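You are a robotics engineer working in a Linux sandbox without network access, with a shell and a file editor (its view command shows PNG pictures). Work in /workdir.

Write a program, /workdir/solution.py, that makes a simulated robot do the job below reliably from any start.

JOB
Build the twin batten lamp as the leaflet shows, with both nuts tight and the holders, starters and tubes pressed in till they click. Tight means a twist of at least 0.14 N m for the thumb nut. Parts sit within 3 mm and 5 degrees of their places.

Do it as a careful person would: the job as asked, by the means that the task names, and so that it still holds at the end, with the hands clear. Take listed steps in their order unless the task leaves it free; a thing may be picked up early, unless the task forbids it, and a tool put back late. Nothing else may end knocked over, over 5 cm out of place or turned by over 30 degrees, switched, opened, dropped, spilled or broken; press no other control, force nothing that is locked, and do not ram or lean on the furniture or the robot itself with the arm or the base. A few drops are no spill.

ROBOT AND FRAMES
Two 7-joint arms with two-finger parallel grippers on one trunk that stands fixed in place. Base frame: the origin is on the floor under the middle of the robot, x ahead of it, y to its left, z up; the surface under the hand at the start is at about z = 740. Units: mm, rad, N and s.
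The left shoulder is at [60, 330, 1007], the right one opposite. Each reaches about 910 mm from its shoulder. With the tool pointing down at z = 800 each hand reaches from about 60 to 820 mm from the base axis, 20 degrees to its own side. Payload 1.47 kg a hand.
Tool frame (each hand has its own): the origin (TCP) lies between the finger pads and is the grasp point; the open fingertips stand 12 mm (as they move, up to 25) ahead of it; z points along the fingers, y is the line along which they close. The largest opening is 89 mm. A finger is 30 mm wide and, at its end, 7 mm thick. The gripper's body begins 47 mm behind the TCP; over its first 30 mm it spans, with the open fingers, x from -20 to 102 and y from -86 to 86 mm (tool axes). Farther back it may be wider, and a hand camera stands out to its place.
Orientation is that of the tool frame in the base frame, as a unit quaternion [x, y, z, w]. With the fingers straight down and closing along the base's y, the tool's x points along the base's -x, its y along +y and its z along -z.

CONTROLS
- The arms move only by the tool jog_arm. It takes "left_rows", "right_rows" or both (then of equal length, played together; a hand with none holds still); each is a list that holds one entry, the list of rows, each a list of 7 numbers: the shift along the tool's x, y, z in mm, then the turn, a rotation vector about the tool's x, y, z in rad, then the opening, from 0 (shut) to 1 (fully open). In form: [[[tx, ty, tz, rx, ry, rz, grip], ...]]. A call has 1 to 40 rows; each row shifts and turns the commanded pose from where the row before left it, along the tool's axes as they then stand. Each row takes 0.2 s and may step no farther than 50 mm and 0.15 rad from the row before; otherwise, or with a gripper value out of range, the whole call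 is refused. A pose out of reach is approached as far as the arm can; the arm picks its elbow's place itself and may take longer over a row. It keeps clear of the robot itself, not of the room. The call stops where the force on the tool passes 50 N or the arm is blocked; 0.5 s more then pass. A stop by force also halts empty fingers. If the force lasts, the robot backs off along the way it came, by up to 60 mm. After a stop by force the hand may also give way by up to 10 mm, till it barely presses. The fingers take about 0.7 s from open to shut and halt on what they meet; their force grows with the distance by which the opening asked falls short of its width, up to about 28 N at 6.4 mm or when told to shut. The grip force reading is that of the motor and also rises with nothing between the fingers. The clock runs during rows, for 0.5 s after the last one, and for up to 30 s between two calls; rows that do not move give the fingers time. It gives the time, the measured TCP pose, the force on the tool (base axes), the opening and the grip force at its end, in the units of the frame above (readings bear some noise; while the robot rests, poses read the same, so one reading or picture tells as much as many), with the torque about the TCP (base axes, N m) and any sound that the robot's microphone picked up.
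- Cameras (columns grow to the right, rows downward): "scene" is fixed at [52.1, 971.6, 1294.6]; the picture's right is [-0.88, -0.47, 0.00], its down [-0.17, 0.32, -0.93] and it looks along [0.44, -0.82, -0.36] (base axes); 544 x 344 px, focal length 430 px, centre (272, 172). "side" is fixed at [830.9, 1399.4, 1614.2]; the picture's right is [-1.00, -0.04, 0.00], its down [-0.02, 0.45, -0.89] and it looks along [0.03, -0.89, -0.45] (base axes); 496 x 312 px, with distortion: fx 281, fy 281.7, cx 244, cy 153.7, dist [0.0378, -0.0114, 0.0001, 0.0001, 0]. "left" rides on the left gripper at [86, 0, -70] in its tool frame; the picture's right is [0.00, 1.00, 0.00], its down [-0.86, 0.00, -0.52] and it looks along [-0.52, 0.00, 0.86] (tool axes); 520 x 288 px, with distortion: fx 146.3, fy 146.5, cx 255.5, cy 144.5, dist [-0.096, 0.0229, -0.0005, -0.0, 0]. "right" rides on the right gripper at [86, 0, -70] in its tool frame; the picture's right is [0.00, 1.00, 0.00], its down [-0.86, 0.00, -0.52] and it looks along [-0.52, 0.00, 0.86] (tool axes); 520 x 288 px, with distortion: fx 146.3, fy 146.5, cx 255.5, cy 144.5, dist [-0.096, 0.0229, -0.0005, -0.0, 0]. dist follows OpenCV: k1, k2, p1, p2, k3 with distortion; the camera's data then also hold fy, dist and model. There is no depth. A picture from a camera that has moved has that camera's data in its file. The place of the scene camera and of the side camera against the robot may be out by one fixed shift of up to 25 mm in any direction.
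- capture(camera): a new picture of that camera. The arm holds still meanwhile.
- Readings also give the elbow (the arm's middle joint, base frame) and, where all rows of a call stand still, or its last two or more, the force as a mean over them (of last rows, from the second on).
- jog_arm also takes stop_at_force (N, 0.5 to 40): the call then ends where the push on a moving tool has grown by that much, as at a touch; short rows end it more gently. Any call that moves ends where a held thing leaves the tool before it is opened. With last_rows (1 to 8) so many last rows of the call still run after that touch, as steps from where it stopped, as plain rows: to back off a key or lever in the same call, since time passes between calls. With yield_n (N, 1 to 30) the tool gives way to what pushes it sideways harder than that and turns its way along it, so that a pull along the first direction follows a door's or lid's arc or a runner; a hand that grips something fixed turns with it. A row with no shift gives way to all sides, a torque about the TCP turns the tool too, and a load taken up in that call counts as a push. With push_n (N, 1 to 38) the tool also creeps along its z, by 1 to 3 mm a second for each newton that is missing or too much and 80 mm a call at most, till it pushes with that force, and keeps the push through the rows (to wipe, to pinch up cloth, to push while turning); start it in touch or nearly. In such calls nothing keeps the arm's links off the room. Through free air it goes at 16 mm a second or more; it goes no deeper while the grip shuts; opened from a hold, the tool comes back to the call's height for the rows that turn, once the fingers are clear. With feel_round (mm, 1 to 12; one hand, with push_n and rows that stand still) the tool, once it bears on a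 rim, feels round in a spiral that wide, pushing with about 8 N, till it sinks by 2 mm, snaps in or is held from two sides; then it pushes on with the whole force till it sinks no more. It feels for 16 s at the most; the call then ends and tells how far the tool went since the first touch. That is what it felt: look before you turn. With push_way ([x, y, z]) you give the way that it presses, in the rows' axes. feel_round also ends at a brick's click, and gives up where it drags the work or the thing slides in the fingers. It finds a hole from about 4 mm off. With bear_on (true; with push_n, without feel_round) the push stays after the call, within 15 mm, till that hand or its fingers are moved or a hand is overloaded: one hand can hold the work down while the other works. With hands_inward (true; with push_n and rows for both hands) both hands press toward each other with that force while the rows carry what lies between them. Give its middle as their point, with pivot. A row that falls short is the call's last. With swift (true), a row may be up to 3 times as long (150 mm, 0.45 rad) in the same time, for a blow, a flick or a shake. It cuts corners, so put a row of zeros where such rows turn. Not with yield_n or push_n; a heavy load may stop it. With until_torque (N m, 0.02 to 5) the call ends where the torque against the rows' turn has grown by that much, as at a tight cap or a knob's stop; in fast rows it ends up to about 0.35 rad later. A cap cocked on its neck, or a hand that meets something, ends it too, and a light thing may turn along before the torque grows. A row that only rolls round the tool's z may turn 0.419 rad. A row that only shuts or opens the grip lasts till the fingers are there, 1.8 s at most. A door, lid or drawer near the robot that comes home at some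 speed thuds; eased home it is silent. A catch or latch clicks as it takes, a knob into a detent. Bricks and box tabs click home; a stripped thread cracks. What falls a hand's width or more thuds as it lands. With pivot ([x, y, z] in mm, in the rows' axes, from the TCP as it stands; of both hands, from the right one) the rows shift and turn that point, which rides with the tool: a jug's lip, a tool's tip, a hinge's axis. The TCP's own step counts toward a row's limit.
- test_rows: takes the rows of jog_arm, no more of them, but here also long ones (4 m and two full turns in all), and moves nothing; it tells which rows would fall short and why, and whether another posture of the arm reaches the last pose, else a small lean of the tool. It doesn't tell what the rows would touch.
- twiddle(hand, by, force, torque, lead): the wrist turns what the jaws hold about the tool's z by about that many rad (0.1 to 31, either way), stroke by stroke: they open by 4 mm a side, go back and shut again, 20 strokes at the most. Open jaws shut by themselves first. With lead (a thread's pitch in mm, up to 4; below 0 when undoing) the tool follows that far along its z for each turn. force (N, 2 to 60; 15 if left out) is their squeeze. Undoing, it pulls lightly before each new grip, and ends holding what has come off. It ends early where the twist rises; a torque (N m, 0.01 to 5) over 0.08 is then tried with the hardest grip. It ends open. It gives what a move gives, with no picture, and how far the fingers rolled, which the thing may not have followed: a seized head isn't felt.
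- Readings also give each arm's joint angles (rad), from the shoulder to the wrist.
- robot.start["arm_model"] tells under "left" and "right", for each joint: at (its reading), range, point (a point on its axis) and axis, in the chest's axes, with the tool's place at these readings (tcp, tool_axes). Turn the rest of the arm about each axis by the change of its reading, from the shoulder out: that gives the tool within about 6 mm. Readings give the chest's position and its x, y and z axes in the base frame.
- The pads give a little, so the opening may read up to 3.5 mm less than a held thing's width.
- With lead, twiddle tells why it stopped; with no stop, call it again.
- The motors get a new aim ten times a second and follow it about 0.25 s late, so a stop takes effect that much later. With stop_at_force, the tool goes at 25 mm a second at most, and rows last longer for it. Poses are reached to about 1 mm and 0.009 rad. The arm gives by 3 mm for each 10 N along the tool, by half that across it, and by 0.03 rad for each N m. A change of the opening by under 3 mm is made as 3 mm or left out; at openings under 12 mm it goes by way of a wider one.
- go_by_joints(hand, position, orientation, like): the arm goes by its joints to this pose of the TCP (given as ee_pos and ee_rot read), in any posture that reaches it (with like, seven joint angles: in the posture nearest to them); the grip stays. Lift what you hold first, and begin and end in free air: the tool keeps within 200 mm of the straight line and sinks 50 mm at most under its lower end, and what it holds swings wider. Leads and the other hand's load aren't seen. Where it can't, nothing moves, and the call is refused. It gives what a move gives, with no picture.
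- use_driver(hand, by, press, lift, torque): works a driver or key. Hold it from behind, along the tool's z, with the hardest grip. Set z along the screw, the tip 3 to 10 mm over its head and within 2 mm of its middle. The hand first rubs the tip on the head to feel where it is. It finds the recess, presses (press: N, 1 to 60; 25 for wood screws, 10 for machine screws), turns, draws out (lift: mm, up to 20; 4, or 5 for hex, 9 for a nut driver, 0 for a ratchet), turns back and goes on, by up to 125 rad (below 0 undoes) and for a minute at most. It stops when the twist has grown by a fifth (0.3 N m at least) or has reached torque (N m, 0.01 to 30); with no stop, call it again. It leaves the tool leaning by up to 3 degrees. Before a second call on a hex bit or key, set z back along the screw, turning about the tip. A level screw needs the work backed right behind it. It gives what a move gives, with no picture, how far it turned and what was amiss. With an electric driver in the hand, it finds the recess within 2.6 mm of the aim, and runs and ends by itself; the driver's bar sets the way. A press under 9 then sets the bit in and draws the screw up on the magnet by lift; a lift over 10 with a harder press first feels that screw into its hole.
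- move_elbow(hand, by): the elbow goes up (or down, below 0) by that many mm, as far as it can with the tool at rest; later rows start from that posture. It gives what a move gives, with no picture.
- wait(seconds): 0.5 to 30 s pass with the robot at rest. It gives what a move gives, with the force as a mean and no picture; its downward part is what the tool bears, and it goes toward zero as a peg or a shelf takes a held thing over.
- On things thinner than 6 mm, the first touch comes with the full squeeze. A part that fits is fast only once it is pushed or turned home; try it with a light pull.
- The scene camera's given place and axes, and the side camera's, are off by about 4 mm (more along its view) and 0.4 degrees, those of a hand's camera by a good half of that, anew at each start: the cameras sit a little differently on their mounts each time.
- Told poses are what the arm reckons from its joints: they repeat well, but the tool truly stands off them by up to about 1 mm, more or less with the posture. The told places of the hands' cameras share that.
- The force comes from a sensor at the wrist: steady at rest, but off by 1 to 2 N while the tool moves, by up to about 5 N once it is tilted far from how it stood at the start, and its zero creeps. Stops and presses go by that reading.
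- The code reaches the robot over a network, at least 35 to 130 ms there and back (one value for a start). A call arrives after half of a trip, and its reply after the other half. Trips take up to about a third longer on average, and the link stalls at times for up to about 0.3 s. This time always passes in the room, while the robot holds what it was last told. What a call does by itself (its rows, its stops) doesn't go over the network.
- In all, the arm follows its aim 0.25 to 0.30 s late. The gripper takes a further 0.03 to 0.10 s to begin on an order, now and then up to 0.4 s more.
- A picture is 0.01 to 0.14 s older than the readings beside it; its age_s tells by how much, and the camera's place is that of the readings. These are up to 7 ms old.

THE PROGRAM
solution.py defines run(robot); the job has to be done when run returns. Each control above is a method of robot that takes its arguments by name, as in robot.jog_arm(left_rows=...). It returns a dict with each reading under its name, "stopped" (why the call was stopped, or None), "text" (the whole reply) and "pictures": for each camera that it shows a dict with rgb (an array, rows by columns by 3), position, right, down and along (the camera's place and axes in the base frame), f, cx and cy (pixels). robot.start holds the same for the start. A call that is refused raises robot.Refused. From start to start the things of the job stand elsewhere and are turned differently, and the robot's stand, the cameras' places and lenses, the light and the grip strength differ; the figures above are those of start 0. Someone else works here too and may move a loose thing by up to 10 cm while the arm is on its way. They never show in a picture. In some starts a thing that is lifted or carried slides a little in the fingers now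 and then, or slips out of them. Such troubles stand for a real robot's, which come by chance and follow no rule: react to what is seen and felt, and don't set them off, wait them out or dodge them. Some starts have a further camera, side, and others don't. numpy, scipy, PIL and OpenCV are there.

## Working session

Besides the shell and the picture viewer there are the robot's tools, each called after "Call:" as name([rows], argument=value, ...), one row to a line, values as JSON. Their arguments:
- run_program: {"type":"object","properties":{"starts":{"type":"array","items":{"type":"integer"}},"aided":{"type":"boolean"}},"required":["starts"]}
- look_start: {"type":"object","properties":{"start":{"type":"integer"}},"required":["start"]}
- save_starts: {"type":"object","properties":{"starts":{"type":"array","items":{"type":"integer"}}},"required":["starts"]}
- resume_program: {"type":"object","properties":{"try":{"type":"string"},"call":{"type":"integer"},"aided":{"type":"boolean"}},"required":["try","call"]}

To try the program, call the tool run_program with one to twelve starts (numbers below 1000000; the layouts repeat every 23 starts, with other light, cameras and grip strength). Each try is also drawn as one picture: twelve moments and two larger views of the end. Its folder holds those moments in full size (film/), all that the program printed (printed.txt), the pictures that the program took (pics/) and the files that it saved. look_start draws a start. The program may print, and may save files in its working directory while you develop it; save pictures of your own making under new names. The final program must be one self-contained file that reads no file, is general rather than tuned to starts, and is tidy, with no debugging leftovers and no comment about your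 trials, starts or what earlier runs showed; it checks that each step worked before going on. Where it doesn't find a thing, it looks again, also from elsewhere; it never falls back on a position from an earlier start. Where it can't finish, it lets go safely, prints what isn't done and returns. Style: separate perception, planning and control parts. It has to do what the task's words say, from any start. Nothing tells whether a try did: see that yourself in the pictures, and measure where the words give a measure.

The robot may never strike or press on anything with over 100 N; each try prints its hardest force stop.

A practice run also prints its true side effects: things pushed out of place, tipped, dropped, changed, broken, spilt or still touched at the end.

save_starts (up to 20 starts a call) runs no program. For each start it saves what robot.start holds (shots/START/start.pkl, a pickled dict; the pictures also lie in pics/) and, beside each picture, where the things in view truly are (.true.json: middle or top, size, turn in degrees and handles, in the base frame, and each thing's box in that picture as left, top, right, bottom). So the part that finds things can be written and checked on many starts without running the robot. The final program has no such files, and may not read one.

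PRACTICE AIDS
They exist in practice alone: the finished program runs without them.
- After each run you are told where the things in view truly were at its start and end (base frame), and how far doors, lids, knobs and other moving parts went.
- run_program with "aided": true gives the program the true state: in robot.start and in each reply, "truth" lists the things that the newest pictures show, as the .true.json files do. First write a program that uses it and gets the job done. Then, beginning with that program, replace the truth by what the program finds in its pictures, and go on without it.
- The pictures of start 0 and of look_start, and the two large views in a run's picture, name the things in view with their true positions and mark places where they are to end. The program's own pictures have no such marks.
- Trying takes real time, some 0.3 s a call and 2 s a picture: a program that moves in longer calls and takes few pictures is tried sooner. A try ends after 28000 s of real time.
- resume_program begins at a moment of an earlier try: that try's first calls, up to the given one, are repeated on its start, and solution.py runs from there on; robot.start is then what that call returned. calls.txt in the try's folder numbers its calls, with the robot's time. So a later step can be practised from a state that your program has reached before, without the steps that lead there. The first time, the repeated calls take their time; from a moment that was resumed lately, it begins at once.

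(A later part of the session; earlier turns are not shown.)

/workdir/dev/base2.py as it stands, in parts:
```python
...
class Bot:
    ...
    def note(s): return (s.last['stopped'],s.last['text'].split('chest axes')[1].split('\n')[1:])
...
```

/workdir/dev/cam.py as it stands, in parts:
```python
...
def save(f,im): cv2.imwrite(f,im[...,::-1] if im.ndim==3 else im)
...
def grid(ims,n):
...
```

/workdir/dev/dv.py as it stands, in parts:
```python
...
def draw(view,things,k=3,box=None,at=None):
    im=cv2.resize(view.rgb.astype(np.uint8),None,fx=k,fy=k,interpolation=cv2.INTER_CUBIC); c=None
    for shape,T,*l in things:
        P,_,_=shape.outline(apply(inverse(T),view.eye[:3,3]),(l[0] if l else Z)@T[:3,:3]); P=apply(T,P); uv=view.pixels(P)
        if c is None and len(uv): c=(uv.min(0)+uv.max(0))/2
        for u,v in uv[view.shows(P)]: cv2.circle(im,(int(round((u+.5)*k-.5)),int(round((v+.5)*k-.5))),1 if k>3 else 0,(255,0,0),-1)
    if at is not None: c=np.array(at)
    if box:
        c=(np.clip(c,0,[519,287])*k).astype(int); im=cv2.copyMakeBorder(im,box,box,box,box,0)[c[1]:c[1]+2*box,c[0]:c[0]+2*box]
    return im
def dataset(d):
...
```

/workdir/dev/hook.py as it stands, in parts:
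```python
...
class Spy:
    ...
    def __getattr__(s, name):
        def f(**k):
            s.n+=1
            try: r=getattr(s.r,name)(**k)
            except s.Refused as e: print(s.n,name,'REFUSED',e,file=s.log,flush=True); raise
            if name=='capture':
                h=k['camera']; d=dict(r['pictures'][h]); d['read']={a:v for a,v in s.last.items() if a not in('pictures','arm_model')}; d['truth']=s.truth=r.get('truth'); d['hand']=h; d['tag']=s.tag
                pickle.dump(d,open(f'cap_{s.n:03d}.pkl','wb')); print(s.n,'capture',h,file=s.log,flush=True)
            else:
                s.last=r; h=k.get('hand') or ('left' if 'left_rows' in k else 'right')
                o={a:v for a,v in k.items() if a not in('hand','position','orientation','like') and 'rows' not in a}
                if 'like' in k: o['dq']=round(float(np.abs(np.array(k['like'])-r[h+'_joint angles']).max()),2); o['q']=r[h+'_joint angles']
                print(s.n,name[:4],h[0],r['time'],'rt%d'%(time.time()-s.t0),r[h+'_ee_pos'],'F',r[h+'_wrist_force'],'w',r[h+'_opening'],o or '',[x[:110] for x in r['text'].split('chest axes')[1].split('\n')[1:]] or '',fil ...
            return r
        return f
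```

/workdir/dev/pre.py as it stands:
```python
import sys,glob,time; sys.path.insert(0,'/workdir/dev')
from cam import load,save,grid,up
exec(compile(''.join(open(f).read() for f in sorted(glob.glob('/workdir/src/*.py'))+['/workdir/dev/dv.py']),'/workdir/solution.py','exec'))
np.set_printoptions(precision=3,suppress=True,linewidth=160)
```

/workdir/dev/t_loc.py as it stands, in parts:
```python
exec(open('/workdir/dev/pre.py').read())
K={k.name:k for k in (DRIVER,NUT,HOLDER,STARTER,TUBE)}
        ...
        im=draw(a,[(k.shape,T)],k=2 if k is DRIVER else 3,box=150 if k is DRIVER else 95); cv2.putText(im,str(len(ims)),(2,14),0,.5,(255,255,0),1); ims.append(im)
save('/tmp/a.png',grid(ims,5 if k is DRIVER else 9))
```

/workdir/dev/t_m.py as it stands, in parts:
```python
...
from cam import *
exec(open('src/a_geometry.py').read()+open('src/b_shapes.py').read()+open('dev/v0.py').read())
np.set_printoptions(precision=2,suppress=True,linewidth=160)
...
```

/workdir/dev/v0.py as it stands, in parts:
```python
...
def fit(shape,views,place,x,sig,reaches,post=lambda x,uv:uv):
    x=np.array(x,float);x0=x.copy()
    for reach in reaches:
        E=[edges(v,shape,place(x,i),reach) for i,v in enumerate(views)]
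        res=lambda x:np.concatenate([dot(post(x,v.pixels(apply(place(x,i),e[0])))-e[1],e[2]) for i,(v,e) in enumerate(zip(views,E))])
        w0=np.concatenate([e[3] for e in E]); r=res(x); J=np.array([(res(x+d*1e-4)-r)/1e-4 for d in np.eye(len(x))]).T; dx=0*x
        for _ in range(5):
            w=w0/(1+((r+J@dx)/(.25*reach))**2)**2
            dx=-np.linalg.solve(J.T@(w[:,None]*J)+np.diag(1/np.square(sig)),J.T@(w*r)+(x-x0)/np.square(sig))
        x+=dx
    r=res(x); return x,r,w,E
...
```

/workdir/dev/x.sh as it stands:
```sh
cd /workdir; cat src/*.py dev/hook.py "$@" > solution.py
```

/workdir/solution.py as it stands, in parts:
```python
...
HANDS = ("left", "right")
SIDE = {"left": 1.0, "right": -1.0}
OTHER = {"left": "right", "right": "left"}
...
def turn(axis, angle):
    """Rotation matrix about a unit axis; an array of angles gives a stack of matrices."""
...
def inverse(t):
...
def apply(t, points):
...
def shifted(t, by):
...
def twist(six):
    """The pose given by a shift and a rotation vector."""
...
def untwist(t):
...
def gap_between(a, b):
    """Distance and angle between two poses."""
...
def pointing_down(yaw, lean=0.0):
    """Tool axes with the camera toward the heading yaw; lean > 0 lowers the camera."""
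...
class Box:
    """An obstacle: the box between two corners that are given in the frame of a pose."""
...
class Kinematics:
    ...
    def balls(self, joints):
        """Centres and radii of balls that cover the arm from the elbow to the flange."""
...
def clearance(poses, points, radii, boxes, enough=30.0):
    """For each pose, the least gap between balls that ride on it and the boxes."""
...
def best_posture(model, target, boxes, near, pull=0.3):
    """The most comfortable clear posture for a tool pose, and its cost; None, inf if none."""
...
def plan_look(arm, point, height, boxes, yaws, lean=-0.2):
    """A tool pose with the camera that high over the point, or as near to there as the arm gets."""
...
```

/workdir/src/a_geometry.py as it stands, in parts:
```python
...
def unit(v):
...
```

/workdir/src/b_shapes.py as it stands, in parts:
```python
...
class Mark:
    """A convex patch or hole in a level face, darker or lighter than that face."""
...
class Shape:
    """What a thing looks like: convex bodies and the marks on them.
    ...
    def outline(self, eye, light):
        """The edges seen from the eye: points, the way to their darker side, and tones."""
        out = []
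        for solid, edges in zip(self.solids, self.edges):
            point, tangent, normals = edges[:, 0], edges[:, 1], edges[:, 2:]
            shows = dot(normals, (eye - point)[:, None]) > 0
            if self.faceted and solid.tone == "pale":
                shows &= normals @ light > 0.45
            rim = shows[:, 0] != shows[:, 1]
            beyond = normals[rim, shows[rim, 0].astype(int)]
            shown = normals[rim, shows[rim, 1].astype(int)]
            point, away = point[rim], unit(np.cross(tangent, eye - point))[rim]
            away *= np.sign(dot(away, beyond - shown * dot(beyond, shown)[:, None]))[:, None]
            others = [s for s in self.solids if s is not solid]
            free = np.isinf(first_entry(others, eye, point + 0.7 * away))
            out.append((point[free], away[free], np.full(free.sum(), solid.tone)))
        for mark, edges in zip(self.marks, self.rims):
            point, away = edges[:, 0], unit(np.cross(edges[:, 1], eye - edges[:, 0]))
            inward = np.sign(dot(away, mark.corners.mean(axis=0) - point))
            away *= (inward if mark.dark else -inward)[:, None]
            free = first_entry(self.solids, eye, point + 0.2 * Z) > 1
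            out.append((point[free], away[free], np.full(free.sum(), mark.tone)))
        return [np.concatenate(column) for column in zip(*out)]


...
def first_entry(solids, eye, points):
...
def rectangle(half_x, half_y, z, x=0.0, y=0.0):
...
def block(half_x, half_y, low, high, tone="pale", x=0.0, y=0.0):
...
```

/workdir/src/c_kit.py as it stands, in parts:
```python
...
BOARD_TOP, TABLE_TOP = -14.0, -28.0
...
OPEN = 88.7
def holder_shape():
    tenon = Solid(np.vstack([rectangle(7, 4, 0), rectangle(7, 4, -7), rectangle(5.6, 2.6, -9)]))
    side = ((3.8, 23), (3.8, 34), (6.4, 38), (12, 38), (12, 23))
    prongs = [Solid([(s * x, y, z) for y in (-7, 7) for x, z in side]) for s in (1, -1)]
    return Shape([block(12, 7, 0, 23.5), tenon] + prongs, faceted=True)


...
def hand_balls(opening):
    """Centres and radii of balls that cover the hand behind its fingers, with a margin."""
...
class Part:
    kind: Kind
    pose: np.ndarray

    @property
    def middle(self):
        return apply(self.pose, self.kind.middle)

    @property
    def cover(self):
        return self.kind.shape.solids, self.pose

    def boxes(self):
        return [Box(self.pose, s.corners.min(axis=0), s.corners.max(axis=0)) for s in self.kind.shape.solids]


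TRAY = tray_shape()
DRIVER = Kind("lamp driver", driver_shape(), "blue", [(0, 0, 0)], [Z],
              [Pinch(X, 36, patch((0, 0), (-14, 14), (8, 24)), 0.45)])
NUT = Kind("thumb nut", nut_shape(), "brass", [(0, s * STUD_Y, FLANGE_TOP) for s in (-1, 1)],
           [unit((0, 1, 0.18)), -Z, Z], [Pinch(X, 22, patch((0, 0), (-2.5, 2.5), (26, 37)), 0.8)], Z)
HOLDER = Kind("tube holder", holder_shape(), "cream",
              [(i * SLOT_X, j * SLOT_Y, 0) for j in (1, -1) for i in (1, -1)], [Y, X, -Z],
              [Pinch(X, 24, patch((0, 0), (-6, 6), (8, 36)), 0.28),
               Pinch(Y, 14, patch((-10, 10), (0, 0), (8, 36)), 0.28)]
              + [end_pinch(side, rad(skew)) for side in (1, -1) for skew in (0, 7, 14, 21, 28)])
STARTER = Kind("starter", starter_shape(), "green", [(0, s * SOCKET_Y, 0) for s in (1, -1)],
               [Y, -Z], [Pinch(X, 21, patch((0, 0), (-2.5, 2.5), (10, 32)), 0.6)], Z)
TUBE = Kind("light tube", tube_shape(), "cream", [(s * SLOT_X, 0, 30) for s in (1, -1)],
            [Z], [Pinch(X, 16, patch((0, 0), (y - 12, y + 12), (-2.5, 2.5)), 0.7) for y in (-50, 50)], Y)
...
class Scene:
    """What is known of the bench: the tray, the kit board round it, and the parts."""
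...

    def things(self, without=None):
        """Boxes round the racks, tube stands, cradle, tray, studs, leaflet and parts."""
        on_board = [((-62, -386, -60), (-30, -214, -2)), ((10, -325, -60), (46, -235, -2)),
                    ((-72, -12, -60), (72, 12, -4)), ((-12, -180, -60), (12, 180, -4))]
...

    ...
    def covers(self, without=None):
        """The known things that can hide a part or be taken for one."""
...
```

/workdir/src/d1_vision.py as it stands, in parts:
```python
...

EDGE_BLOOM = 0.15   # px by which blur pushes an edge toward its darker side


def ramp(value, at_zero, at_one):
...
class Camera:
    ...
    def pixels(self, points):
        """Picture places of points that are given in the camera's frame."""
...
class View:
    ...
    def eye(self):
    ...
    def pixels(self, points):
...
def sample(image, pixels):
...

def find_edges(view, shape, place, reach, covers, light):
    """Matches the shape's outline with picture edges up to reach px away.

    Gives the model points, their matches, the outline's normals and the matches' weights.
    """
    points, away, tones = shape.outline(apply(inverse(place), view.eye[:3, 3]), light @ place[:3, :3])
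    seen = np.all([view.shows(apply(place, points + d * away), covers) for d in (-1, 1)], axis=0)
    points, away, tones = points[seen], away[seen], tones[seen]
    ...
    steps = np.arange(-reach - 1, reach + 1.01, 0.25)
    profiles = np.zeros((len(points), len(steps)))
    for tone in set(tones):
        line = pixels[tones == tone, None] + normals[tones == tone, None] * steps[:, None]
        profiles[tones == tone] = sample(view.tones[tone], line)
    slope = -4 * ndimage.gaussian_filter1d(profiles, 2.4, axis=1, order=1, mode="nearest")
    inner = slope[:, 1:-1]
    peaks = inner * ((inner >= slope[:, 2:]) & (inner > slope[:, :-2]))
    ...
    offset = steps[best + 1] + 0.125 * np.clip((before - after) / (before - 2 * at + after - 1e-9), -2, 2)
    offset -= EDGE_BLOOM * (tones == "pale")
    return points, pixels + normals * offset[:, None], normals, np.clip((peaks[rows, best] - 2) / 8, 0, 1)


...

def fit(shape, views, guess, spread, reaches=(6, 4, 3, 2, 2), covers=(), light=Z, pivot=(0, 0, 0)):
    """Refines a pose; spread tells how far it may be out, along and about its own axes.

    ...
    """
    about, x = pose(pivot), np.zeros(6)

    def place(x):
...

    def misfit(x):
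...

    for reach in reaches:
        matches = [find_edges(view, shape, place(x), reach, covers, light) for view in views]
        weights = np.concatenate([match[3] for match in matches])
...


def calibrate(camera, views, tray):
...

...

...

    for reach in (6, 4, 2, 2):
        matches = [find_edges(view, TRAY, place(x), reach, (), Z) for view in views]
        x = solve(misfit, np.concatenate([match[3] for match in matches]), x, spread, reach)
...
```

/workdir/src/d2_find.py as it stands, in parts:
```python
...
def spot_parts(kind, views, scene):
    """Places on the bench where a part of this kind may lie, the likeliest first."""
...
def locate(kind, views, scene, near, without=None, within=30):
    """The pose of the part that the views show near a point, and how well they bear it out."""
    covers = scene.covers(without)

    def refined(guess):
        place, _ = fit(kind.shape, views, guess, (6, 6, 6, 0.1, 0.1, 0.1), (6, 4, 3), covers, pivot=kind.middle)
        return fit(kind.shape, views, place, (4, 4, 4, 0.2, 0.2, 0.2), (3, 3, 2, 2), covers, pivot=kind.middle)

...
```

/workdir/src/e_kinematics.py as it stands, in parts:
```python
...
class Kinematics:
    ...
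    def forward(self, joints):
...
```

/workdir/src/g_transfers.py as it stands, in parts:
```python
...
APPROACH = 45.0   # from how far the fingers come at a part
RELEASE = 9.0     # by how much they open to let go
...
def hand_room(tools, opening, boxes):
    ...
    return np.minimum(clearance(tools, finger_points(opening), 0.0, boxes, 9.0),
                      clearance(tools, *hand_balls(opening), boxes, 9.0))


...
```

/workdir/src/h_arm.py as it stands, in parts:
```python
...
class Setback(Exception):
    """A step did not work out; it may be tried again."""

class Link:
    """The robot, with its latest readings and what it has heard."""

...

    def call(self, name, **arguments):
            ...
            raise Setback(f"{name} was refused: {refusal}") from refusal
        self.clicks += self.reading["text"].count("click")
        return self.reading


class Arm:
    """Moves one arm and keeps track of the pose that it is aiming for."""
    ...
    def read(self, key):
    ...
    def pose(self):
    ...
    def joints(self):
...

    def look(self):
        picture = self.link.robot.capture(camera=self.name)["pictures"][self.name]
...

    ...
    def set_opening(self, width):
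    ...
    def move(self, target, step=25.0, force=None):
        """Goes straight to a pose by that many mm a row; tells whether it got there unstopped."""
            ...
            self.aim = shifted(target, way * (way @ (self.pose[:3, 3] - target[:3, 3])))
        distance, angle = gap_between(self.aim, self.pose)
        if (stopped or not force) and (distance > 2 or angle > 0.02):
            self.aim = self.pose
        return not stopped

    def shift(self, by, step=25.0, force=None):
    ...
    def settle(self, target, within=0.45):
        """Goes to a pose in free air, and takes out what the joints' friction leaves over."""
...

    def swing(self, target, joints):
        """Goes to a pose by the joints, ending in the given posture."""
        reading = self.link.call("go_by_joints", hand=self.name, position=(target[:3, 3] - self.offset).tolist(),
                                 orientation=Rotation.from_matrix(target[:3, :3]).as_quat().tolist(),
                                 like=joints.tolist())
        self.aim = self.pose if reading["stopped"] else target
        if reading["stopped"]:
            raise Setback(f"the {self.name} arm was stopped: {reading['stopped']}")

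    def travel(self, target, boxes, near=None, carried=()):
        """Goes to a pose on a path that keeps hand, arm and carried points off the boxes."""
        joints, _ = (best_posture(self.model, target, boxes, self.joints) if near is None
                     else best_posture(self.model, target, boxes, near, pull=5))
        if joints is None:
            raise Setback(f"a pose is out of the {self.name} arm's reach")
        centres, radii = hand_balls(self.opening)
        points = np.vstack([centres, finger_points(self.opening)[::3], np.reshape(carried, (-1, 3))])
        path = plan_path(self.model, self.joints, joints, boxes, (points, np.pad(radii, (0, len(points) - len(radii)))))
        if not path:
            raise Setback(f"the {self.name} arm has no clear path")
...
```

```bash
cd /workdir && python - <<'E'
s=open('src/g_transfers.py').read()
s=s.replace("                      clearance(tools, *hand_balls(opening), boxes, 9.0))","                      clearance(tools, *hand_balls(opening), boxes, 6.0) + 3.0)")
open('src/g_transfers.py','w').write(s)
s=open('src/c_kit.py').read()
s=s.replace("(10, 32)), 0.6)], Z)","(12, 32)), 0.5)], Z)")
open('src/c_kit.py','w').write(s)
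s=open('src/h_arm.py').read()
s=s.replace('''    def look(self):''','''    def boxes(self):
        """The arm and its hand as obstacles for the other arm."""
        centres, radii = self.model.balls(self.joints)
        return ([Box(pose(centre), -radius * np.ones(3), radius * np.ones(3)) for centre, radius in zip(centres, radii)]
                + [Box(self.pose, (-60, -90, -190), (120, 90, 25))])

    def look(self):''')
open('src/h_arm.py','w').write(s)
E
cat > src/i_cell.py <<'E'


# ======================================================================================
# Control: both arms looking over the bench
# ======================================================================================

BENCH = np.array([600.0, 50.0, 740.0])    # about the middle of the surface before the robot


class Workcell:
    """The two arms, of which one works at a time, and what they have seen."""

    def __init__(self, robot):
        self.link = Link(robot)
        self.arms = {name: Arm(self.link, name) for name in HANDS}
        self.scene = None

    def boxes(self, arm, without=None):
        """What that arm has to keep off; all near the bench, as long as that is not known."""
        unknown = [Box(pose(BENCH), (-2000, -2000, -500), (2000, 2000, 90)),
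                   Box(pose(BENCH), (160, -2000, -500), (2000, 2000, 280))]
        return (self.scene.boxes(without) if self.scene else unknown) + self.arms[OTHER[arm.name]].boxes()

    def park(self, arm):
        target = pose((300, SIDE[arm.name] * 500, 980), pointing_down(0, -0.2))
        if gap_between(arm.pose, target)[0] > 20:
            arm.travel(target, self.boxes(arm))

    def engage(self, arm):
        self.park(self.arms[OTHER[arm.name]])
        return arm

    def arm_near(self, point):
        return self.arms["left" if point[1] > 0 else "right"]

    def look_down(self, arm, point, height, yaws=(0.0,), lean=-0.2):
        """A view from that high over a point."""
        self.engage(arm)
        target = plan_look(arm, point, height, self.boxes(arm), yaws, lean)
        if target is None:
            raise Setback(f"the {arm.name} arm cannot look at {np.round(point)}")
        arm.travel(target, self.boxes(arm))
        if arm.grip < OPEN:
            arm.set_opening(OPEN)
        return arm.look()

    def find_tray(self):
        for name, x, y, height in (("left", 0, 0, 430), ("right", -40, -150, 400), ("left", -60, 200, 380),
                                   ("right", -100, -50, 330)):
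            view = self.look_down(self.arms[name], BENCH + (x, y, 0), height)
            tray, score = find_tray(view, BENCH[2] - TABLE_TOP)
            if score > 0.6:
                return tray
        raise Setback("the tray is not to be seen")

    def calibrate(self):
        """Finds the tray, and trims each hand's camera, and the arms to each other, on it."""
        tray = self.find_tray()
        self.scene = Scene(tray, tray, [], [])
        found = {}
        for name, arm in self.arms.items():
            views = [self.look_down(arm, apply(tray, (x, SIDE[name] * y, 0)), height, [SIDE[name] * yaw], lean)
                     for x, y, height, yaw, lean in ((-15, -60, 190, -1.6, 0.3), (-80, 60, 180, 0, -1.1),
                                                     (-15, 110, 200, 1.6, -0.2))]
            found[name] = calibrate(arm.camera, views, tray)
        tray = found["left"] @ twist(untwist(inverse(found["left"]) @ found["right"]) / 2)
        for name, arm in self.arms.items():
            arm.offset = arm.offset + tray[:3, 3] - found[name][:3, 3]
            arm.aim = arm.pose
        self.scene = Scene(tray, tray, [], [])

    def survey(self, variant=0):
        """Looks over the whole bench and finds the loose parts; a variant looks from elsewhere."""
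        scene, views = self.scene, []
        nudge = turn(Z, 2.4 * variant) @ X * (35 if variant else 0)
        for x, y in ((110, -300), (-110, -300), (-110, 0), (110, 0), (110, 300), (-110, 300)):
            point = apply(scene.board, (x, y, 0)) + nudge
            views.append(self.look_down(self.arms["right" if y < 0 else "left"], point, 260))
        known, scene.loose = scene.loose, []
        for kind in (TUBE, DRIVER, NUT, STARTER, HOLDER):
            missing = len(scene.free_seats(kind))
            for _, part in spot_parts(kind, views, scene)[:missing + 4] if missing else []:
                part = self.confirm(part, known, views)
                if part and not any(np.linalg.norm(part.middle - other.middle) < 12 for other in scene.loose):
                    scene.loose.append(part)
                    missing -= 1
                if not missing:
                    break

    def confirm(self, guess, known, views):
        """The part that a guess stands for: a known one that has not moved, or else one seen from close by."""
        for part in known:
            if part.kind is guess.kind and np.linalg.norm(part.middle - guess.middle) < 20:
                if fit(part.kind.shape, views, part.pose, (0.3,) * 3 + (0.005,) * 3, (2,))[1] > 0.6:
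                    return part
        return guess if self.inspect(guess, self.arm_near(guess.middle)) else None

    def inspect(self, part, arm):
        """Measures a part's pose from two views close by; tells whether it is there."""
        height = 190 if part.kind is TUBE else 140
        self.engage(arm)
        above = plan_look(arm, part.middle, height, self.boxes(arm), np.arange(-3, 3) * np.pi / 3)
        if above is None:
            return False
        arm.travel(above @ pose(-25 * Y), self.boxes(arm))
        if arm.grip < OPEN:
            arm.set_opening(OPEN)
        views = [arm.look()]
        arm.move(above @ pose(25 * Y))
        views.append(arm.look())
        place, score = locate(part.kind, views, self.scene, part.middle, without=part)
        note(f"{part.kind.name} near {np.round(part.middle)} seen with score {score:.2f}")
        if score > 0.55:
            part.pose = place
        return score > 0.55
E
python - <<'E'
s=open('/workdir/src/c_kit.py').read()
s=s.replace('''    def things(self, without=None):''','''    def free_seats(self, kind):
        return [seat for seat in kind.seats if not any(p.kind is kind and p.seat == seat for p in self.fitted)]

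    def things(self, without=None):''')
s=s.replace('''    kind: Kind
    pose: np.ndarray
''','''    kind: Kind
    pose: np.ndarray
    seat: tuple = None
''')
open('/workdir/src/c_kit.py','w').write(s)
s=open('/workdir/src/h_arm.py').read()
s=s.replace('''class Link:''','''def note(text):
    print(text, flush=True)


class Link:''')
open('/workdir/src/h_arm.py','w').write(s)
s=open('/workdir/src/d1_vision.py').read()
s=s.replace("light=Z, pivot=(0, 0, 0)):","light=Z, about=pose()):").replace("    about, x = pose(pivot), np.zeros(6)\n","    x = np.zeros(6)\n").replace("spread tells how far it may be out, along and about its own axes.","spread tells how far it may be out, in a frame (about) that rides on it.")
open('/workdir/src/d1_vision.py','w').write(s)
s=open('/workdir/src/d2_find.py').read()
s=s.replace("pivot=kind.middle","about=middle").replace("    covers = scene.covers(without)\n","    covers, middle = scene.covers(without), pose(kind.middle)\n")
open('/workdir/src/d2_find.py','w').write(s)
s=open('/workdir/dev/hook.py').read()
s=s.replace("[x[:110] for x in r['text'].split('chest axes')[1].split('\\n')[1:]]","[x[:140] for x in r['text'].split('chest axes')[1].split('\\n')[1:] if 'head pan' not in x]")
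s+='''
def dev_truth(robot,name,near):
    T=[t for t in robot.truth or [] if t['name']==name]
    if T: t=min(T,key=lambda t:np.linalg.norm(np.array(t['centre'])-near)); return t['centre'],t['yaw'],t['tilt'],t['foot_top_z']
def dev_cal(cell):
    for h,a in cell.arms.items(): pickle.dump((a.camera.__dict__,shifted(cell.scene.tray,-a.offset)),open(f'cal_{h}.pkl','wb'))
'''
open('/workdir/dev/hook.py','w').write(s)
E
cat > dev/e6.py <<'E'
def run(robot):
    robot=Spy(robot); c=Workcell(robot); robot.tag='cal'; c.calibrate(); dev_cal(c); robot.tag='survey'; c.survey(); sc=c.scene; arms=list(c.arms.values())
    for kind in (HOLDER,STARTER,TUBE):
      for _ in range(8):
        seats=sc.free_seats(kind)
        if not seats: break
        P=[p for p in sc.loose if p.kind is kind]
        t=next(filter(None,(f(arms,p,seats,sc,r) for r in (1.5,.4) for f in (plan_fitting,plan_relaying) for p in P)),None)
        if not t: print('noplan'); break
        a,p,g=c.engage(t.arm),t.part,t.grasp; print('==',robot.n,kind.name,a.name,t.seat,g.width,g.opening,p.middle)
        T=p.pose@g.hold; a.set_opening(g.opening); q=best_posture(a.model,T,c.boxes(a,p),a.joints)[0]
        a.travel(T@pose(-APPROACH*Z),c.boxes(a),near=q); robot.tag=('pre',kind.name,p.pose); v=a.look()
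        T2,s=fit(kind.shape,[v],p.pose,(1.5,1.5,.3,.01,.01,.04),(4,3,2),sc.covers(p),about=pose(kind.middle,p.pose[:3,:3].T)); print(' pre',round(s,2),apply(T2,kind.middle)-p.middle,dev_truth(robot,kind.name,p.middle))
        ok=a.move(T,step=5,force=6); a.set_opening(0); hold=inverse(p.pose)@a.pose; print(' grip',ok,a.opening); a.shift(50*Z)
        robot.tag=('lift',kind.name,hold); v=a.look(); ab=pose(kind.middle,hold[:3,:3])
        T2,s=fit(kind.shape,[v],a.pose@inverse(g.hold),(1.5,.6,1.5,.02,.05,.02),(4,3,2),about=ab); print(' lift',round(s,2),untwist(inverse(ab)@g.hold@inverse(a.pose)@T2@ab),dev_truth(robot,kind.name,p.middle))
        hold=inverse(T2)@a.pose if t.seat and s>.5 else g.hold
        carried=apply(inverse(hold),kind.shape.corners); sc.loose.remove(p)
        G=sc.tray@t.goal@hold; q=best_posture(a.model,G,c.boxes(a),a.joints)[0]
        a.travel(shifted(G,55*Z),c.boxes(a),near=q,carried=carried)
        if not t.seat:
            a.move(shifted(G,8*Z)); ok=a.move(shifted(G,-3*Z),step=1.5,force=2.5); print(' laid',ok,a.pose[2,3]-G[2,3]); a.set_opening(g.width+18); a.shift(50*Z); p.pose=sc.tray@t.goal; sc.loose.append(p); robot.tag='insp'; c.inspect(p,a); continue
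        for h in (55,15):
            if h<55: a.settle(shifted(G,h*Z))
            robot.tag=('hover',kind.name,hold,t.goal); v=a.look(); cov=[(kind.shape.solids,a.pose@inverse(hold))]+[x.cover for x in sc.fitted]
            tr,s=fit(TRAY,[v],sc.tray,(2,2,.3,1e-5,1e-5,.01),(4,3,2),cov); print(' tray',round(s,2),untwist(inverse(sc.tray)@tr)); G=tr@t.goal@hold
        a.settle(shifted(G,13*Z))
        ok=a.move(shifted(G,-6*Z),step=1.2,force=5); robot.tag=('touch',kind.name,hold,t.goal); a.look(); print(' touch',robot.n,ok,a.pose[:3,3]-G[:3,3],a.read('wrist_force'),dev_truth(robot,kind.name,G[:3,3]))
        if a.pose[2,3]-G[2,3]<7:
          for i in range(12):
            a.shift(-1.5*Z); print('  push',a.pose[:3,3]-G[:3,3],a.read('wrist_force'),a.read('ft_torque'),c.link.clicks)
            if a.read('wrist_force')[2]>34: break
          a.shift(Z*(a.pose[2,3]-a.aim[2,3]))
        a.set_opening(g.width+RELEASE); a.shift(50*Z); robot.tag=('after',kind.name,hold,t.goal); a.look(); print(' after',robot.n,dev_truth(robot,kind.name,G[:3,3]))
        p.pose=sc.tray@t.goal; p.seat=t.seat; sc.fitted.append(p)
    print('real',time.time()-robot.t0)
E
sh dev/x.sh dev/e6.py; python -c "
import ast;ast.parse(open('/workdir/solution.py').read())"
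```

```text
(no output)
```

Call:
run_program(starts=[0], aided=true)

```text
start 0: the program crashed; ended at 162 s after 122 calls; force stops 0; side effects: bt holder1 is still touched; picture: runs/012_start0/film.png
truly, at the start (base frame, mm): lamp driver middle [416.0, 386.0, 764.0], turned 149.0 degrees; thumb nut middle [584.0, 476.0, 764.0], turned 110.0 degrees; thumb nut middle [620.0, 369.0, 764.0], turned 58.0 degrees; tube holder middle [404.0, -128.0, 747.0], turned 40.0 degrees; tube holder middle [441.0, -359.0, 761.0], turned 124.0 degrees; tube holder middle [461.0, -311.0, 761.0], turned 52.0 degrees; tube holder middle [421.0, -169.0, 747.0], turned -89.0 degrees; starter middle [648.0, -281.0, 765.0], turned -117.0 degrees; starter middle [686.0, -190.0, 765.0], turned -141.0 degrees; light tube middle [668.0, 60.0, 770.0], turned -90.0 degrees; light tube middle [720.0, 60.0, 770.0], turned -90.0 degrees; batten tray middle [545.0, 60.0, 767.0], turned -90.0 degrees; batten kit board middle [600.0, 60.0, 755.0], turned -90.0 degrees
truly, at the end (base frame, mm): lamp driver middle [416.0, 386.0, 764.0], turned 149.0 degrees; thumb nut middle [581.0, 475.0, 763.0], turned 173.0 degrees; thumb nut middle [617.0, 371.0, 763.0], turned 123.0 degrees; tube holder middle [404.0, -128.0, 747.0], turned 40.0 degrees; tube holder middle [441.0, -359.0, 811.0], turned -73.0 degrees; tube holder middle [500.0, -93.0, 783.0], turned -91.0 degrees; tube holder middle [421.0, -169.0, 747.0], turned -89.0 degrees; starter middle [647.0, -282.0, 764.0], turned -124.0 degrees; starter middle [684.0, -191.0, 764.0], turned -137.0 degrees; light tube middle [668.0, 60.0, 770.0], turned -90.0 degrees; light tube middle [720.0, 60.0, 770.0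], turned -90.0 degrees
.23] [-1.6 -5.  12.5] [0.38 0.22 0.32] 0
  push [ 0.27 -0.04  4.43] [-1.5 -5.4 13.1] [0.3  0.27 0.29] 0
  push [ 0.37 -0.14  4.03] [-1.9 -6.4 15.4] [0.36 0.27 0.31] 0
  push [ 0.47 -0.14  3.73] [-2.8 -5.9 17.2] [0.43 0.28 0.32] 0
  push [ 0.47 -0.04  0.13] [-1.1 -4.8 11.3] [0.27 0.25 0.3 ] 0
  push [ 0.67 -0.04 -0.17] [-2.1 -4.9 15.5] [0.37 0.37 0.32] 0
  push [ 0.77 -0.24 -0.37] [-3.  -5.6 21.7] [0.38 0.49 0.35] 0
  push [ 0.97 -0.14 -0.77] [-2.  -6.2 22.7] [0.46 0.44 0.33] 0
  push [ 1.17 -0.14 -0.77] [-2.6 -6.8 25.6] [0.46 0.44 0.32] 0
 after 114 ([500.0, -93.0, 783.0], -91.0, 1, [759.0, 806.0])
== 114 tube holder right (46.0, -153.0, 0) 24 42 [ 440.84 -357.99  760.35]
 pre 0.96 [0.34 0.56 0.01] ([441.0, -358.0, 761.0], 124.0, 90, [754.0, 768.0])
 grip True 24.1
 lift 0.27 [-0.4  -0.   -0.45 -0.   -0.01  0.  ] ([441.0, -359.0, 812.0], -69.0, 90, [805.0, 819.0])
Traceback (most recent call last):
  File "solution.py", line 1074, in call
    self.reading = getattr(self.robot, name)(**arguments)
                   ~~~~~~~~~~~~~~~~~~~~~~~~~^^^^^^^^^^^^^
  File "solution.py", line 1303, in f
    try: r=getattr(s.r,name)(**k)
           ~~~~~~~~~~~~~~~~~^^^^^
Refused: it found no way there; nothing moved

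The above exception was the direct cause of the following exception:

Traceback (most recent call last):
  File "solution.py", line 1340, in run
    a.travel(shifted(G,55*Z),c.boxes(a),near=q,carried=carried)
    ~~~~~~~~^^^^^^^^^^^^^^^^^^^^^^^^^^^^^^^^^^^^^^^^^^^^^^^^^^^
  File "solution.py", line 1175, in travel
    self.swing(target, joints)
    ~~~~~~~~~~^^^^^^^^^^^^^^^^
  File "solution.py", line 1155, in swing
    reading = self.link.call("go_by_joints", hand=self.name, position=(target[:3, 3] - self.offset).tolist(),
  File "solution.py", line 1076, in call
    raise Setback(f"{name} was refused: {refusal}") from refusal
<run_path>.Setback: go_by_joints was refused: it found no way there; nothing moved
```

```bash
cd /workdir && head -28 runs/012_start0/printed.txt; sed -n '86,123p' runs/012_start0/spy.txt | cut -c1-250; sed -n '104,110p' runs/012_start0/calls.txt | cut -c1-300
```

```text
light tube near [668.  58. 762.] seen with score 0.84
light tube near [722.  58. 762.] seen with score 0.88
lamp driver near [419. 385. 753.] seen with score 0.79
thumb nut near [620. 370. 764.] seen with score 0.87
thumb nut near [584. 478. 764.] seen with score 0.69
starter near [ 641. -275.  765.] seen with score 0.81
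starter near [ 686. -191.  765.] seen with score 0.88
tube holder near [ 404. -125.  747.] seen with score 0.90
tube holder near [ 461. -308.  761.] seen with score 0.93
tube holder near [ 440. -365.  753.] seen with score 0.92
tube holder near [ 419. -167.  747.] seen with score 0.93
== 79 tube holder right (-46.0, -153.0, 0) 24 42 [ 461.88 -310.54  761.79]
 pre 0.91 [-1.22 -1.54 -0.2 ] ([461.0, -311.0, 761.0], 52.0, 90, [754.0, 768.0])
 grip True 24.1
 lift 0.4 [ 0.45 -0.    0.47 -0.    0.01  0.  ] ([462.0, -311.0, 812.0], 120.0, 90, [805.0, 819.0])
 tray 0.96 [-0.31 -1.09 -0.26 -0.   -0.    0.  ]
 tray 0.95 [-0.09 -0.7  -0.39 -0.    0.    0.  ]
 touch 98 False [0.47 0.16 6.83] [ 1.6 -2.3  0.6] ([499.0, -93.0, 790.0], -92.0, 1, [766.0, 813.0])
  push [0.47 0.16 6.83] [ 0.9 -3.8  3.3] [0.16 0.12 0.17] 0
  push [ 0.57 -0.04  6.63] [-0.1 -3.8  7.6] [0.25 0.19 0.27] 0
  push [ 0.47 -0.04  6.33] [-1.2 -5.2 10.4] [0.26 0.17 0.24] 0
  push [ 0.37 -0.04  6.23] [-1.6 -5.  12.5] [0.38 0.22 0.32] 0
  push [ 0.27 -0.04  4.43] [-1.5 -5.4 13.1] [0.3  0.27 0.29] 0
  push [ 0.37 -0.14  4.03] [-1.9 -6.4 15.4] [0.36 0.27 0.31] 0
  push [ 0.47 -0.14  3.73] [-2.8 -5.9 17.2] [0.43 0.28 0.32] 0
  push [ 0.47 -0.04  0.13] [-1.1 -4.8 11.3] [0.27 0.25 0.3 ] 0
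  push [ 0.67 -0.04 -0.17] [-2.1 -4.9 15.5] [0.37 0.37 0.32] 0
  push [ 0.77 -0.24 -0.37] [-3.  -5.6 21.7] [0.38 0.49 0.35] 0
86 capture right
87 go_b r 125.2 rt127 [455.7, -223.8, 836.3] F [0.8, -1.4, 0.4] w 24.1 {'dq': 0.36, 'q': [0.122, 0.019, -0.101, 2.517, 1.014, 0.763, -0.852]} 
88 go_b r 127.8 rt131 [498.9, -117.6, 859.2] F [1.6, -2.2, 0.1] w 24.1 {'dq': 0.01, 'q': [-0.679, 0.405, 0.803, 2.271, 1.126, 0.876, -2.384]} 
89 capture right
90 jog_ r 129.7 rt135 [499.0, -117.7, 818.7] F [1.7, -2.4, 0.2] w 24.1  
91 jog_ r 130.6 rt137 [498.7, -119.4, 819.9] F [1.5, -2.3, 0.1] w 24.1  
92 jog_ r 131.5 rt139 [498.8, -117.7, 818.5] F [1.9, -2.4, 0.1] w 24.1  
93 jog_ r 132.3 rt140 [498.5, -117.7, 818.5] F [1.7, -2.3, 0.0] w 24.1  
94 capture right
95 jog_ r 133.3 rt143 [499.2, -118.5, 817.4] F [1.5, -2.2, 0.3] w 24.1  
96 jog_ r 134.2 rt145 [498.6, -117.6, 816.6] F [1.6, -2.2, 0.0] w 24.1  
97 jog_ r 136.6 rt149 [499.3, -117.8, 810.7] F [1.6, -2.3, 0.6] w 24.1 {'stop_at_force': 5} ["stopped in row 9 (right hand): the force on the tool changed by as much as was asked; the commanded pose now lies on the row's line, as far "]
98 capture right
99 jog_ r 137.6 rt152 [499.3, -117.8, 810.7] F [0.9, -3.8, 3.3] w 24.1  
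100 jog_ r 138.4 rt153 [499.4, -118.0, 810.5] F [-0.1, -3.8, 7.6] w 24.1  
101 jog_ r 139.3 rt155 [499.3, -118.0, 810.2] F [-1.2, -5.2, 10.4] w 24.1  
102 jog_ r 140.2 rt157 [499.2, -118.0, 810.1] F [-1.6, -5.0, 12.5] w 24.1  
103 jog_ r 141.0 rt159 [499.1, -118.0, 808.3] F [-1.5, -5.4, 13.1] w 24.1  
104 jog_ r 141.9 rt161 [499.2, -118.1, 807.9] F [-1.9, -6.4, 15.4] w 24.1  
105 jog_ r 142.8 rt162 [499.3, -118.1, 807.6] F [-2.8, -5.9, 17.2] w 24.1  
106 jog_ r 143.6 rt164 [499.3, -118.0, 804.0] F [-1.1, -4.8, 11.3] w 24.1  ['heard: snap']
107 jog_ r 144.5 rt166 [499.5, -118.0, 803.7] F [-2.1, -4.9, 15.5] w 24.1  
108 jog_ r 145.4 rt168 [499.6, -118.2, 803.5] F [-3.0, -5.6, 21.7] w 24.1  
109 jog_ r 146.2 rt170 [499.8, -118.1, 803.1] F [-2.0, -6.2, 22.7] w 24.1  
110 jog_ r 147.1 rt172 [500.0, -118.1, 803.1] F [-2.6, -6.8, 25.6] w 24.4  
111 jog_ r 148.0 rt174 [500.0, -118.1, 803.1] F [-2.6, -6.6, 25.4] w 24.4  
112 jog_ r 149.5 rt176 [500.0, -118.1, 803.1] F [1.8, -1.9, 0.0] w 33.1  
113 jog_ r 150.5 rt177 [498.6, -117.4, 842.7] F [1.6, -2.2, 0.0] w 33.1  
114 capture right
115 jog_ r 152.2 rt179 [498.7, -117.2, 843.0] F [1.5, -2.1, 0.1] w 42.3  
116 go_b r 156.7 rt183 [433.1, -399.8, 819.3] F [0.5, -1.0, 0.3] w 42.3 {'dq': 0.18, 'q': [-0.951, 0.079, 0.534, 2.468, 0.648, 0.841, 0.829]} 
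117 capture right
118 jog_ r 159.3 rt185 [437.4, -377.0, 779.8] F [0.5, -1.4, 0.5] w 42.3 {'stop_at_force': 6} 
119 jog_ r 160.4 rt187 [437.4, -377.1, 779.9] F [0.6, -1.1, 0.7] w 24.1  
120 jog_ r 161.4 rt188 [437.2, -377.6, 830.6] F [0.5, -1.3, 0.5] w 24.1  
121 capture right
122 go_by_joints REFUSED it found no way there; nothing moved
104 141.9 s jog_arm
105 142.8 s jog_arm
106 143.6 s jog_arm
107 144.5 s jog_arm
108 145.4 s jog_arm
109 146.2 s jog_arm
110 147.1 s jog_arm
```

```bash
cd /workdir && cat > dev/show.py <<'E'
exec(open('/workdir/dev/pre.py').read())
K={k.name:k for k in (DRIVER,NUT,HOLDER,STARTER,TUBE)}
V,tray=dataset(glob.glob('/workdir/runs/'+sys.argv[1])[0]); ims=[]
for v in V:
    if v.tag[0] in sys.argv[2].split(',') and (len(sys.argv)<4 or sys.argv[3] in v.tag[1]):
        k=K[v.tag[1]]; T=v.tag[2] if v.tag[0]=='pre' else v.tool@inverse(v.tag[2])
        im=draw(v,[(k.shape,T)] if v.tag[0]!='after' else [],k=3,box=170,at=(255,170)); cv2.putText(im,'%d %s'%(v.n,v.tag[0]),(2,14),0,.5,(255,255,0),1); ims.append(im)
save('/tmp/a.png',grid(ims[:20],5))
E
python dev/show.py 012* pre,lift,hover,touch,after
```

```text
(no output)
```

View /tmp/a.png

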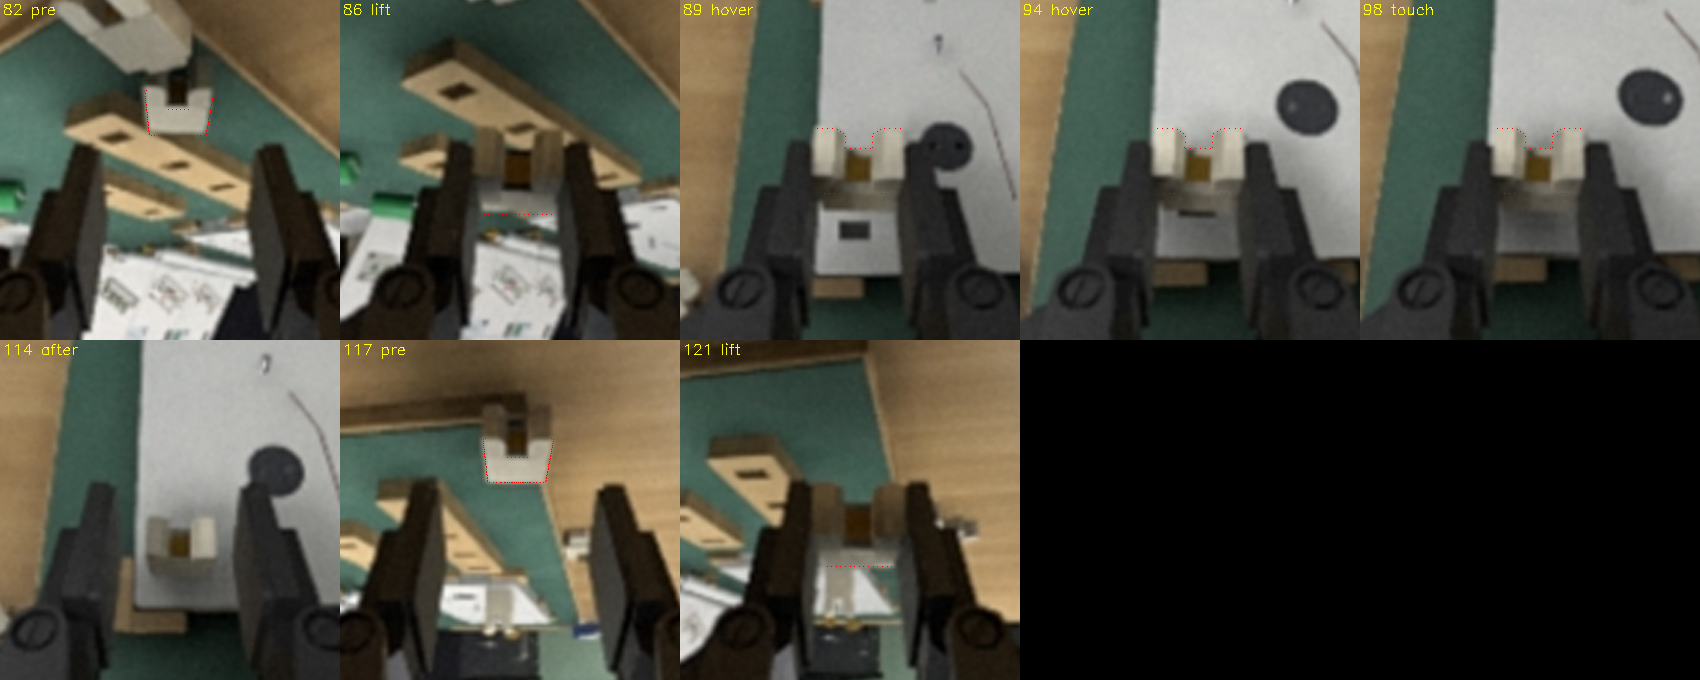

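```bash
cd /workdir && python - <<'E'
s=open('src/h_arm.py').read()
i=s.index('    def swing('); j=s.index('    def travel(')
s=s[:i]+'''    def swing(self, target, joints):
        """Goes to a pose by the joints, ending in the given posture; by halves if that is refused."""
        try:
            reading = self.link.call("go_by_joints", hand=self.name, like=joints.tolist(),
                                     position=(target[:3, 3] - self.offset).tolist(),
                                     orientation=Rotation.from_matrix(target[:3, :3]).as_quat().tolist())
        except Setback:
            if np.abs(joints - self.joints).max() > 0.5:
                half = (joints + self.joints) / 2
                self.swing(self.model.forward(half), half)
                self.swing(target, joints)
            elif not self.move(target) or gap_between(self.pose, target)[0] > 10:
                raise
            return
        self.aim = self.pose if reading["stopped"] else target
        if reading["stopped"]:
            raise Setback(f"the {self.name} arm was stopped: {reading['stopped']}")

'''+s[j:]
s=s.replace('''self.reading["text"].count("click")''','''self.reading["text"].count("snap")''')
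s=s.replace('''        distance, angle = gap_between(self.aim, self.pose)
        if (stopped or not force) and (distance > 2 or angle > 0.02):
            self.aim = self.pose
''','''            distance, angle = gap_between(self.aim, self.pose)
            if distance > 3 or angle > 0.03:
                self.aim = self.pose
''')
open('src/h_arm.py','w').write(s)

s=open('src/d1_vision.py').read()
s=s.replace('''    points, away, tones = shape.outline(apply(inverse(place), view.eye[:3, 3]), light @ place[:3, :3])
''','''    points, away, tones = shape.outline(apply(inverse(place), view.eye[:3, 3]), None if on_tray else place[2, :3])
''')
s=s.replace('''    profiles = np.zeros((len(points), len(steps)))
    for tone in set(tones):
        line = pixels[tones == tone, None] + normals[tones == tone, None] * steps[:, None]
        profiles[tones == tone] = sample(view.tones[tone], line)
    slope = -4 * ndimage.gaussian_filter1d(profiles, 2.4, axis=1, order=1, mode="nearest")
''','''    slope = np.zeros((len(points), len(steps)))
    for tone in set(tones):
        line = pixels[tones == tone, None] + normals[tones == tone, None] * steps[:, None]
        any_way = on_tray and tone == "pale"
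        profiles = sample(view.rgb @ CONTRASTS if any_way else view.tones[tone], line)
        fall = -4 * ndimage.gaussian_filter1d(profiles, 2.4, axis=1, order=1, mode="nearest")
        slope[tones == tone] = np.linalg.norm(fall, axis=-1) if any_way else fall
''')
s=s.replace('offset -= EDGE_BLOOM * (tones == "pale")','offset -= EDGE_BLOOM * (tones == "pale") * (not on_tray)')
s=s.replace("def find_edges(view, shape, place, reach, covers, light):","def find_edges(view, shape, place, reach, covers=(), on_tray=False):").replace("light=Z, about","on_tray=False, about").replace("reach, covers, light) for","reach, covers, on_tray) for").replace("reach, (), Z) for","reach) for")
s=s.replace('''    Gives the model points, their''','''    A pale part is lighter than what lies behind it, except on the tray, where any contrast counts.
    Gives the model points, their''')
s=s.replace("toward its darker side\n","toward its darker side\nCONTRASTS = np.float32([[0.2, 1], [0.2, 1], [0.2, -2]])   # from red, green and blue to lightness and warmth\n",1)
open('src/d1_vision.py','w').write(s)
s=open('src/b_shapes.py').read()
s=s.replace('if self.faceted and solid.tone == "pale":','if self.faceted and solid.tone == "pale" and light is not None:')
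open('src/b_shapes.py','w').write(s)
s=open('src/c_kit.py').read()
s=s.replace("    return Shape([block(12, 7, 0, 23.5), tenon] + prongs, faceted=True)","    contact = Mark(rectangle(3.6, 5.5, 24), dark=False, tone=\"brass\")\n    return Shape([block(12, 7, 0, 23.5), tenon] + prongs, [contact], faceted=True)")
open('src/c_kit.py','w').write(s)
s=open('src/b_shapes.py').read()
s=s.replace("            free = first_entry(self.solids, eye, point + 0.2 * Z) > 1\n","            free = (first_entry(self.solids, eye, point + 0.2 * Z) > 1) & (unit(eye - point)[:, 2] > 0.3)\n")
open('src/b_shapes.py','w').write(s)
s=open('dev/dv.py').read()
s=s.replace("(l[0] if l else Z)@T[:3,:3]","None if l and l[0] else T[2,:3]")
open('dev/dv.py','w').write(s)
s=open('dev/e6.py').read()
s=s.replace("hold=inverse(T2)@a.pose if t.seat and s>.5 else g.hold","hold=inverse(T2)@a.pose if t.seat and s>.7 else g.hold").replace("a.settle(shifted(G,h*Z))","a.move(shifted(G,h*Z),step=8); print(' err',a.pose[:3,3]-a.aim[:3,3])").replace("a.settle(shifted(G,13*Z))","a.move(shifted(G,13*Z),step=1.2); print(' err',a.pose[:3,3]-a.aim[:3,3])").replace("for h in (55,15)","for h in (55,20)")
s=s.replace("G=tr@t.goal@hold\n","""G=tr@t.goal@hold
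            T2,s=fit(kind.shape,[v],a.pose@inverse(hold),(1.5,.6,1.5,.02,.05,.02),(4,3,2),on_tray=True,about=ab); print(' hand',round(s,2),T2[:3,3]-(a.pose@inverse(hold))[:3,3],T2[:3,2])
""")
s=s.replace("""a.shift(-1.5*Z); print('  push',a.pose[:3,3]-G[:3,3],a.read('wrist_force'),a.read('ft_torque'),c.link.clicks)
            if a.read('wrist_force')[2]>34: break""","""n0=c.link.clicks; a.shift(-2*Z); print('  (%.1f %.0f %d)'%(a.pose[2,3]-G[2,3],a.read('wrist_force')[2],c.link.clicks),end='')
            if a.read('wrist_force')[2]>32: break""").replace("G[2,3]<7:","G[2,3]<9:")
open('dev/e6.py','w').write(s)
E
sh dev/x.sh dev/e6.py
```

```text
(no output)
```

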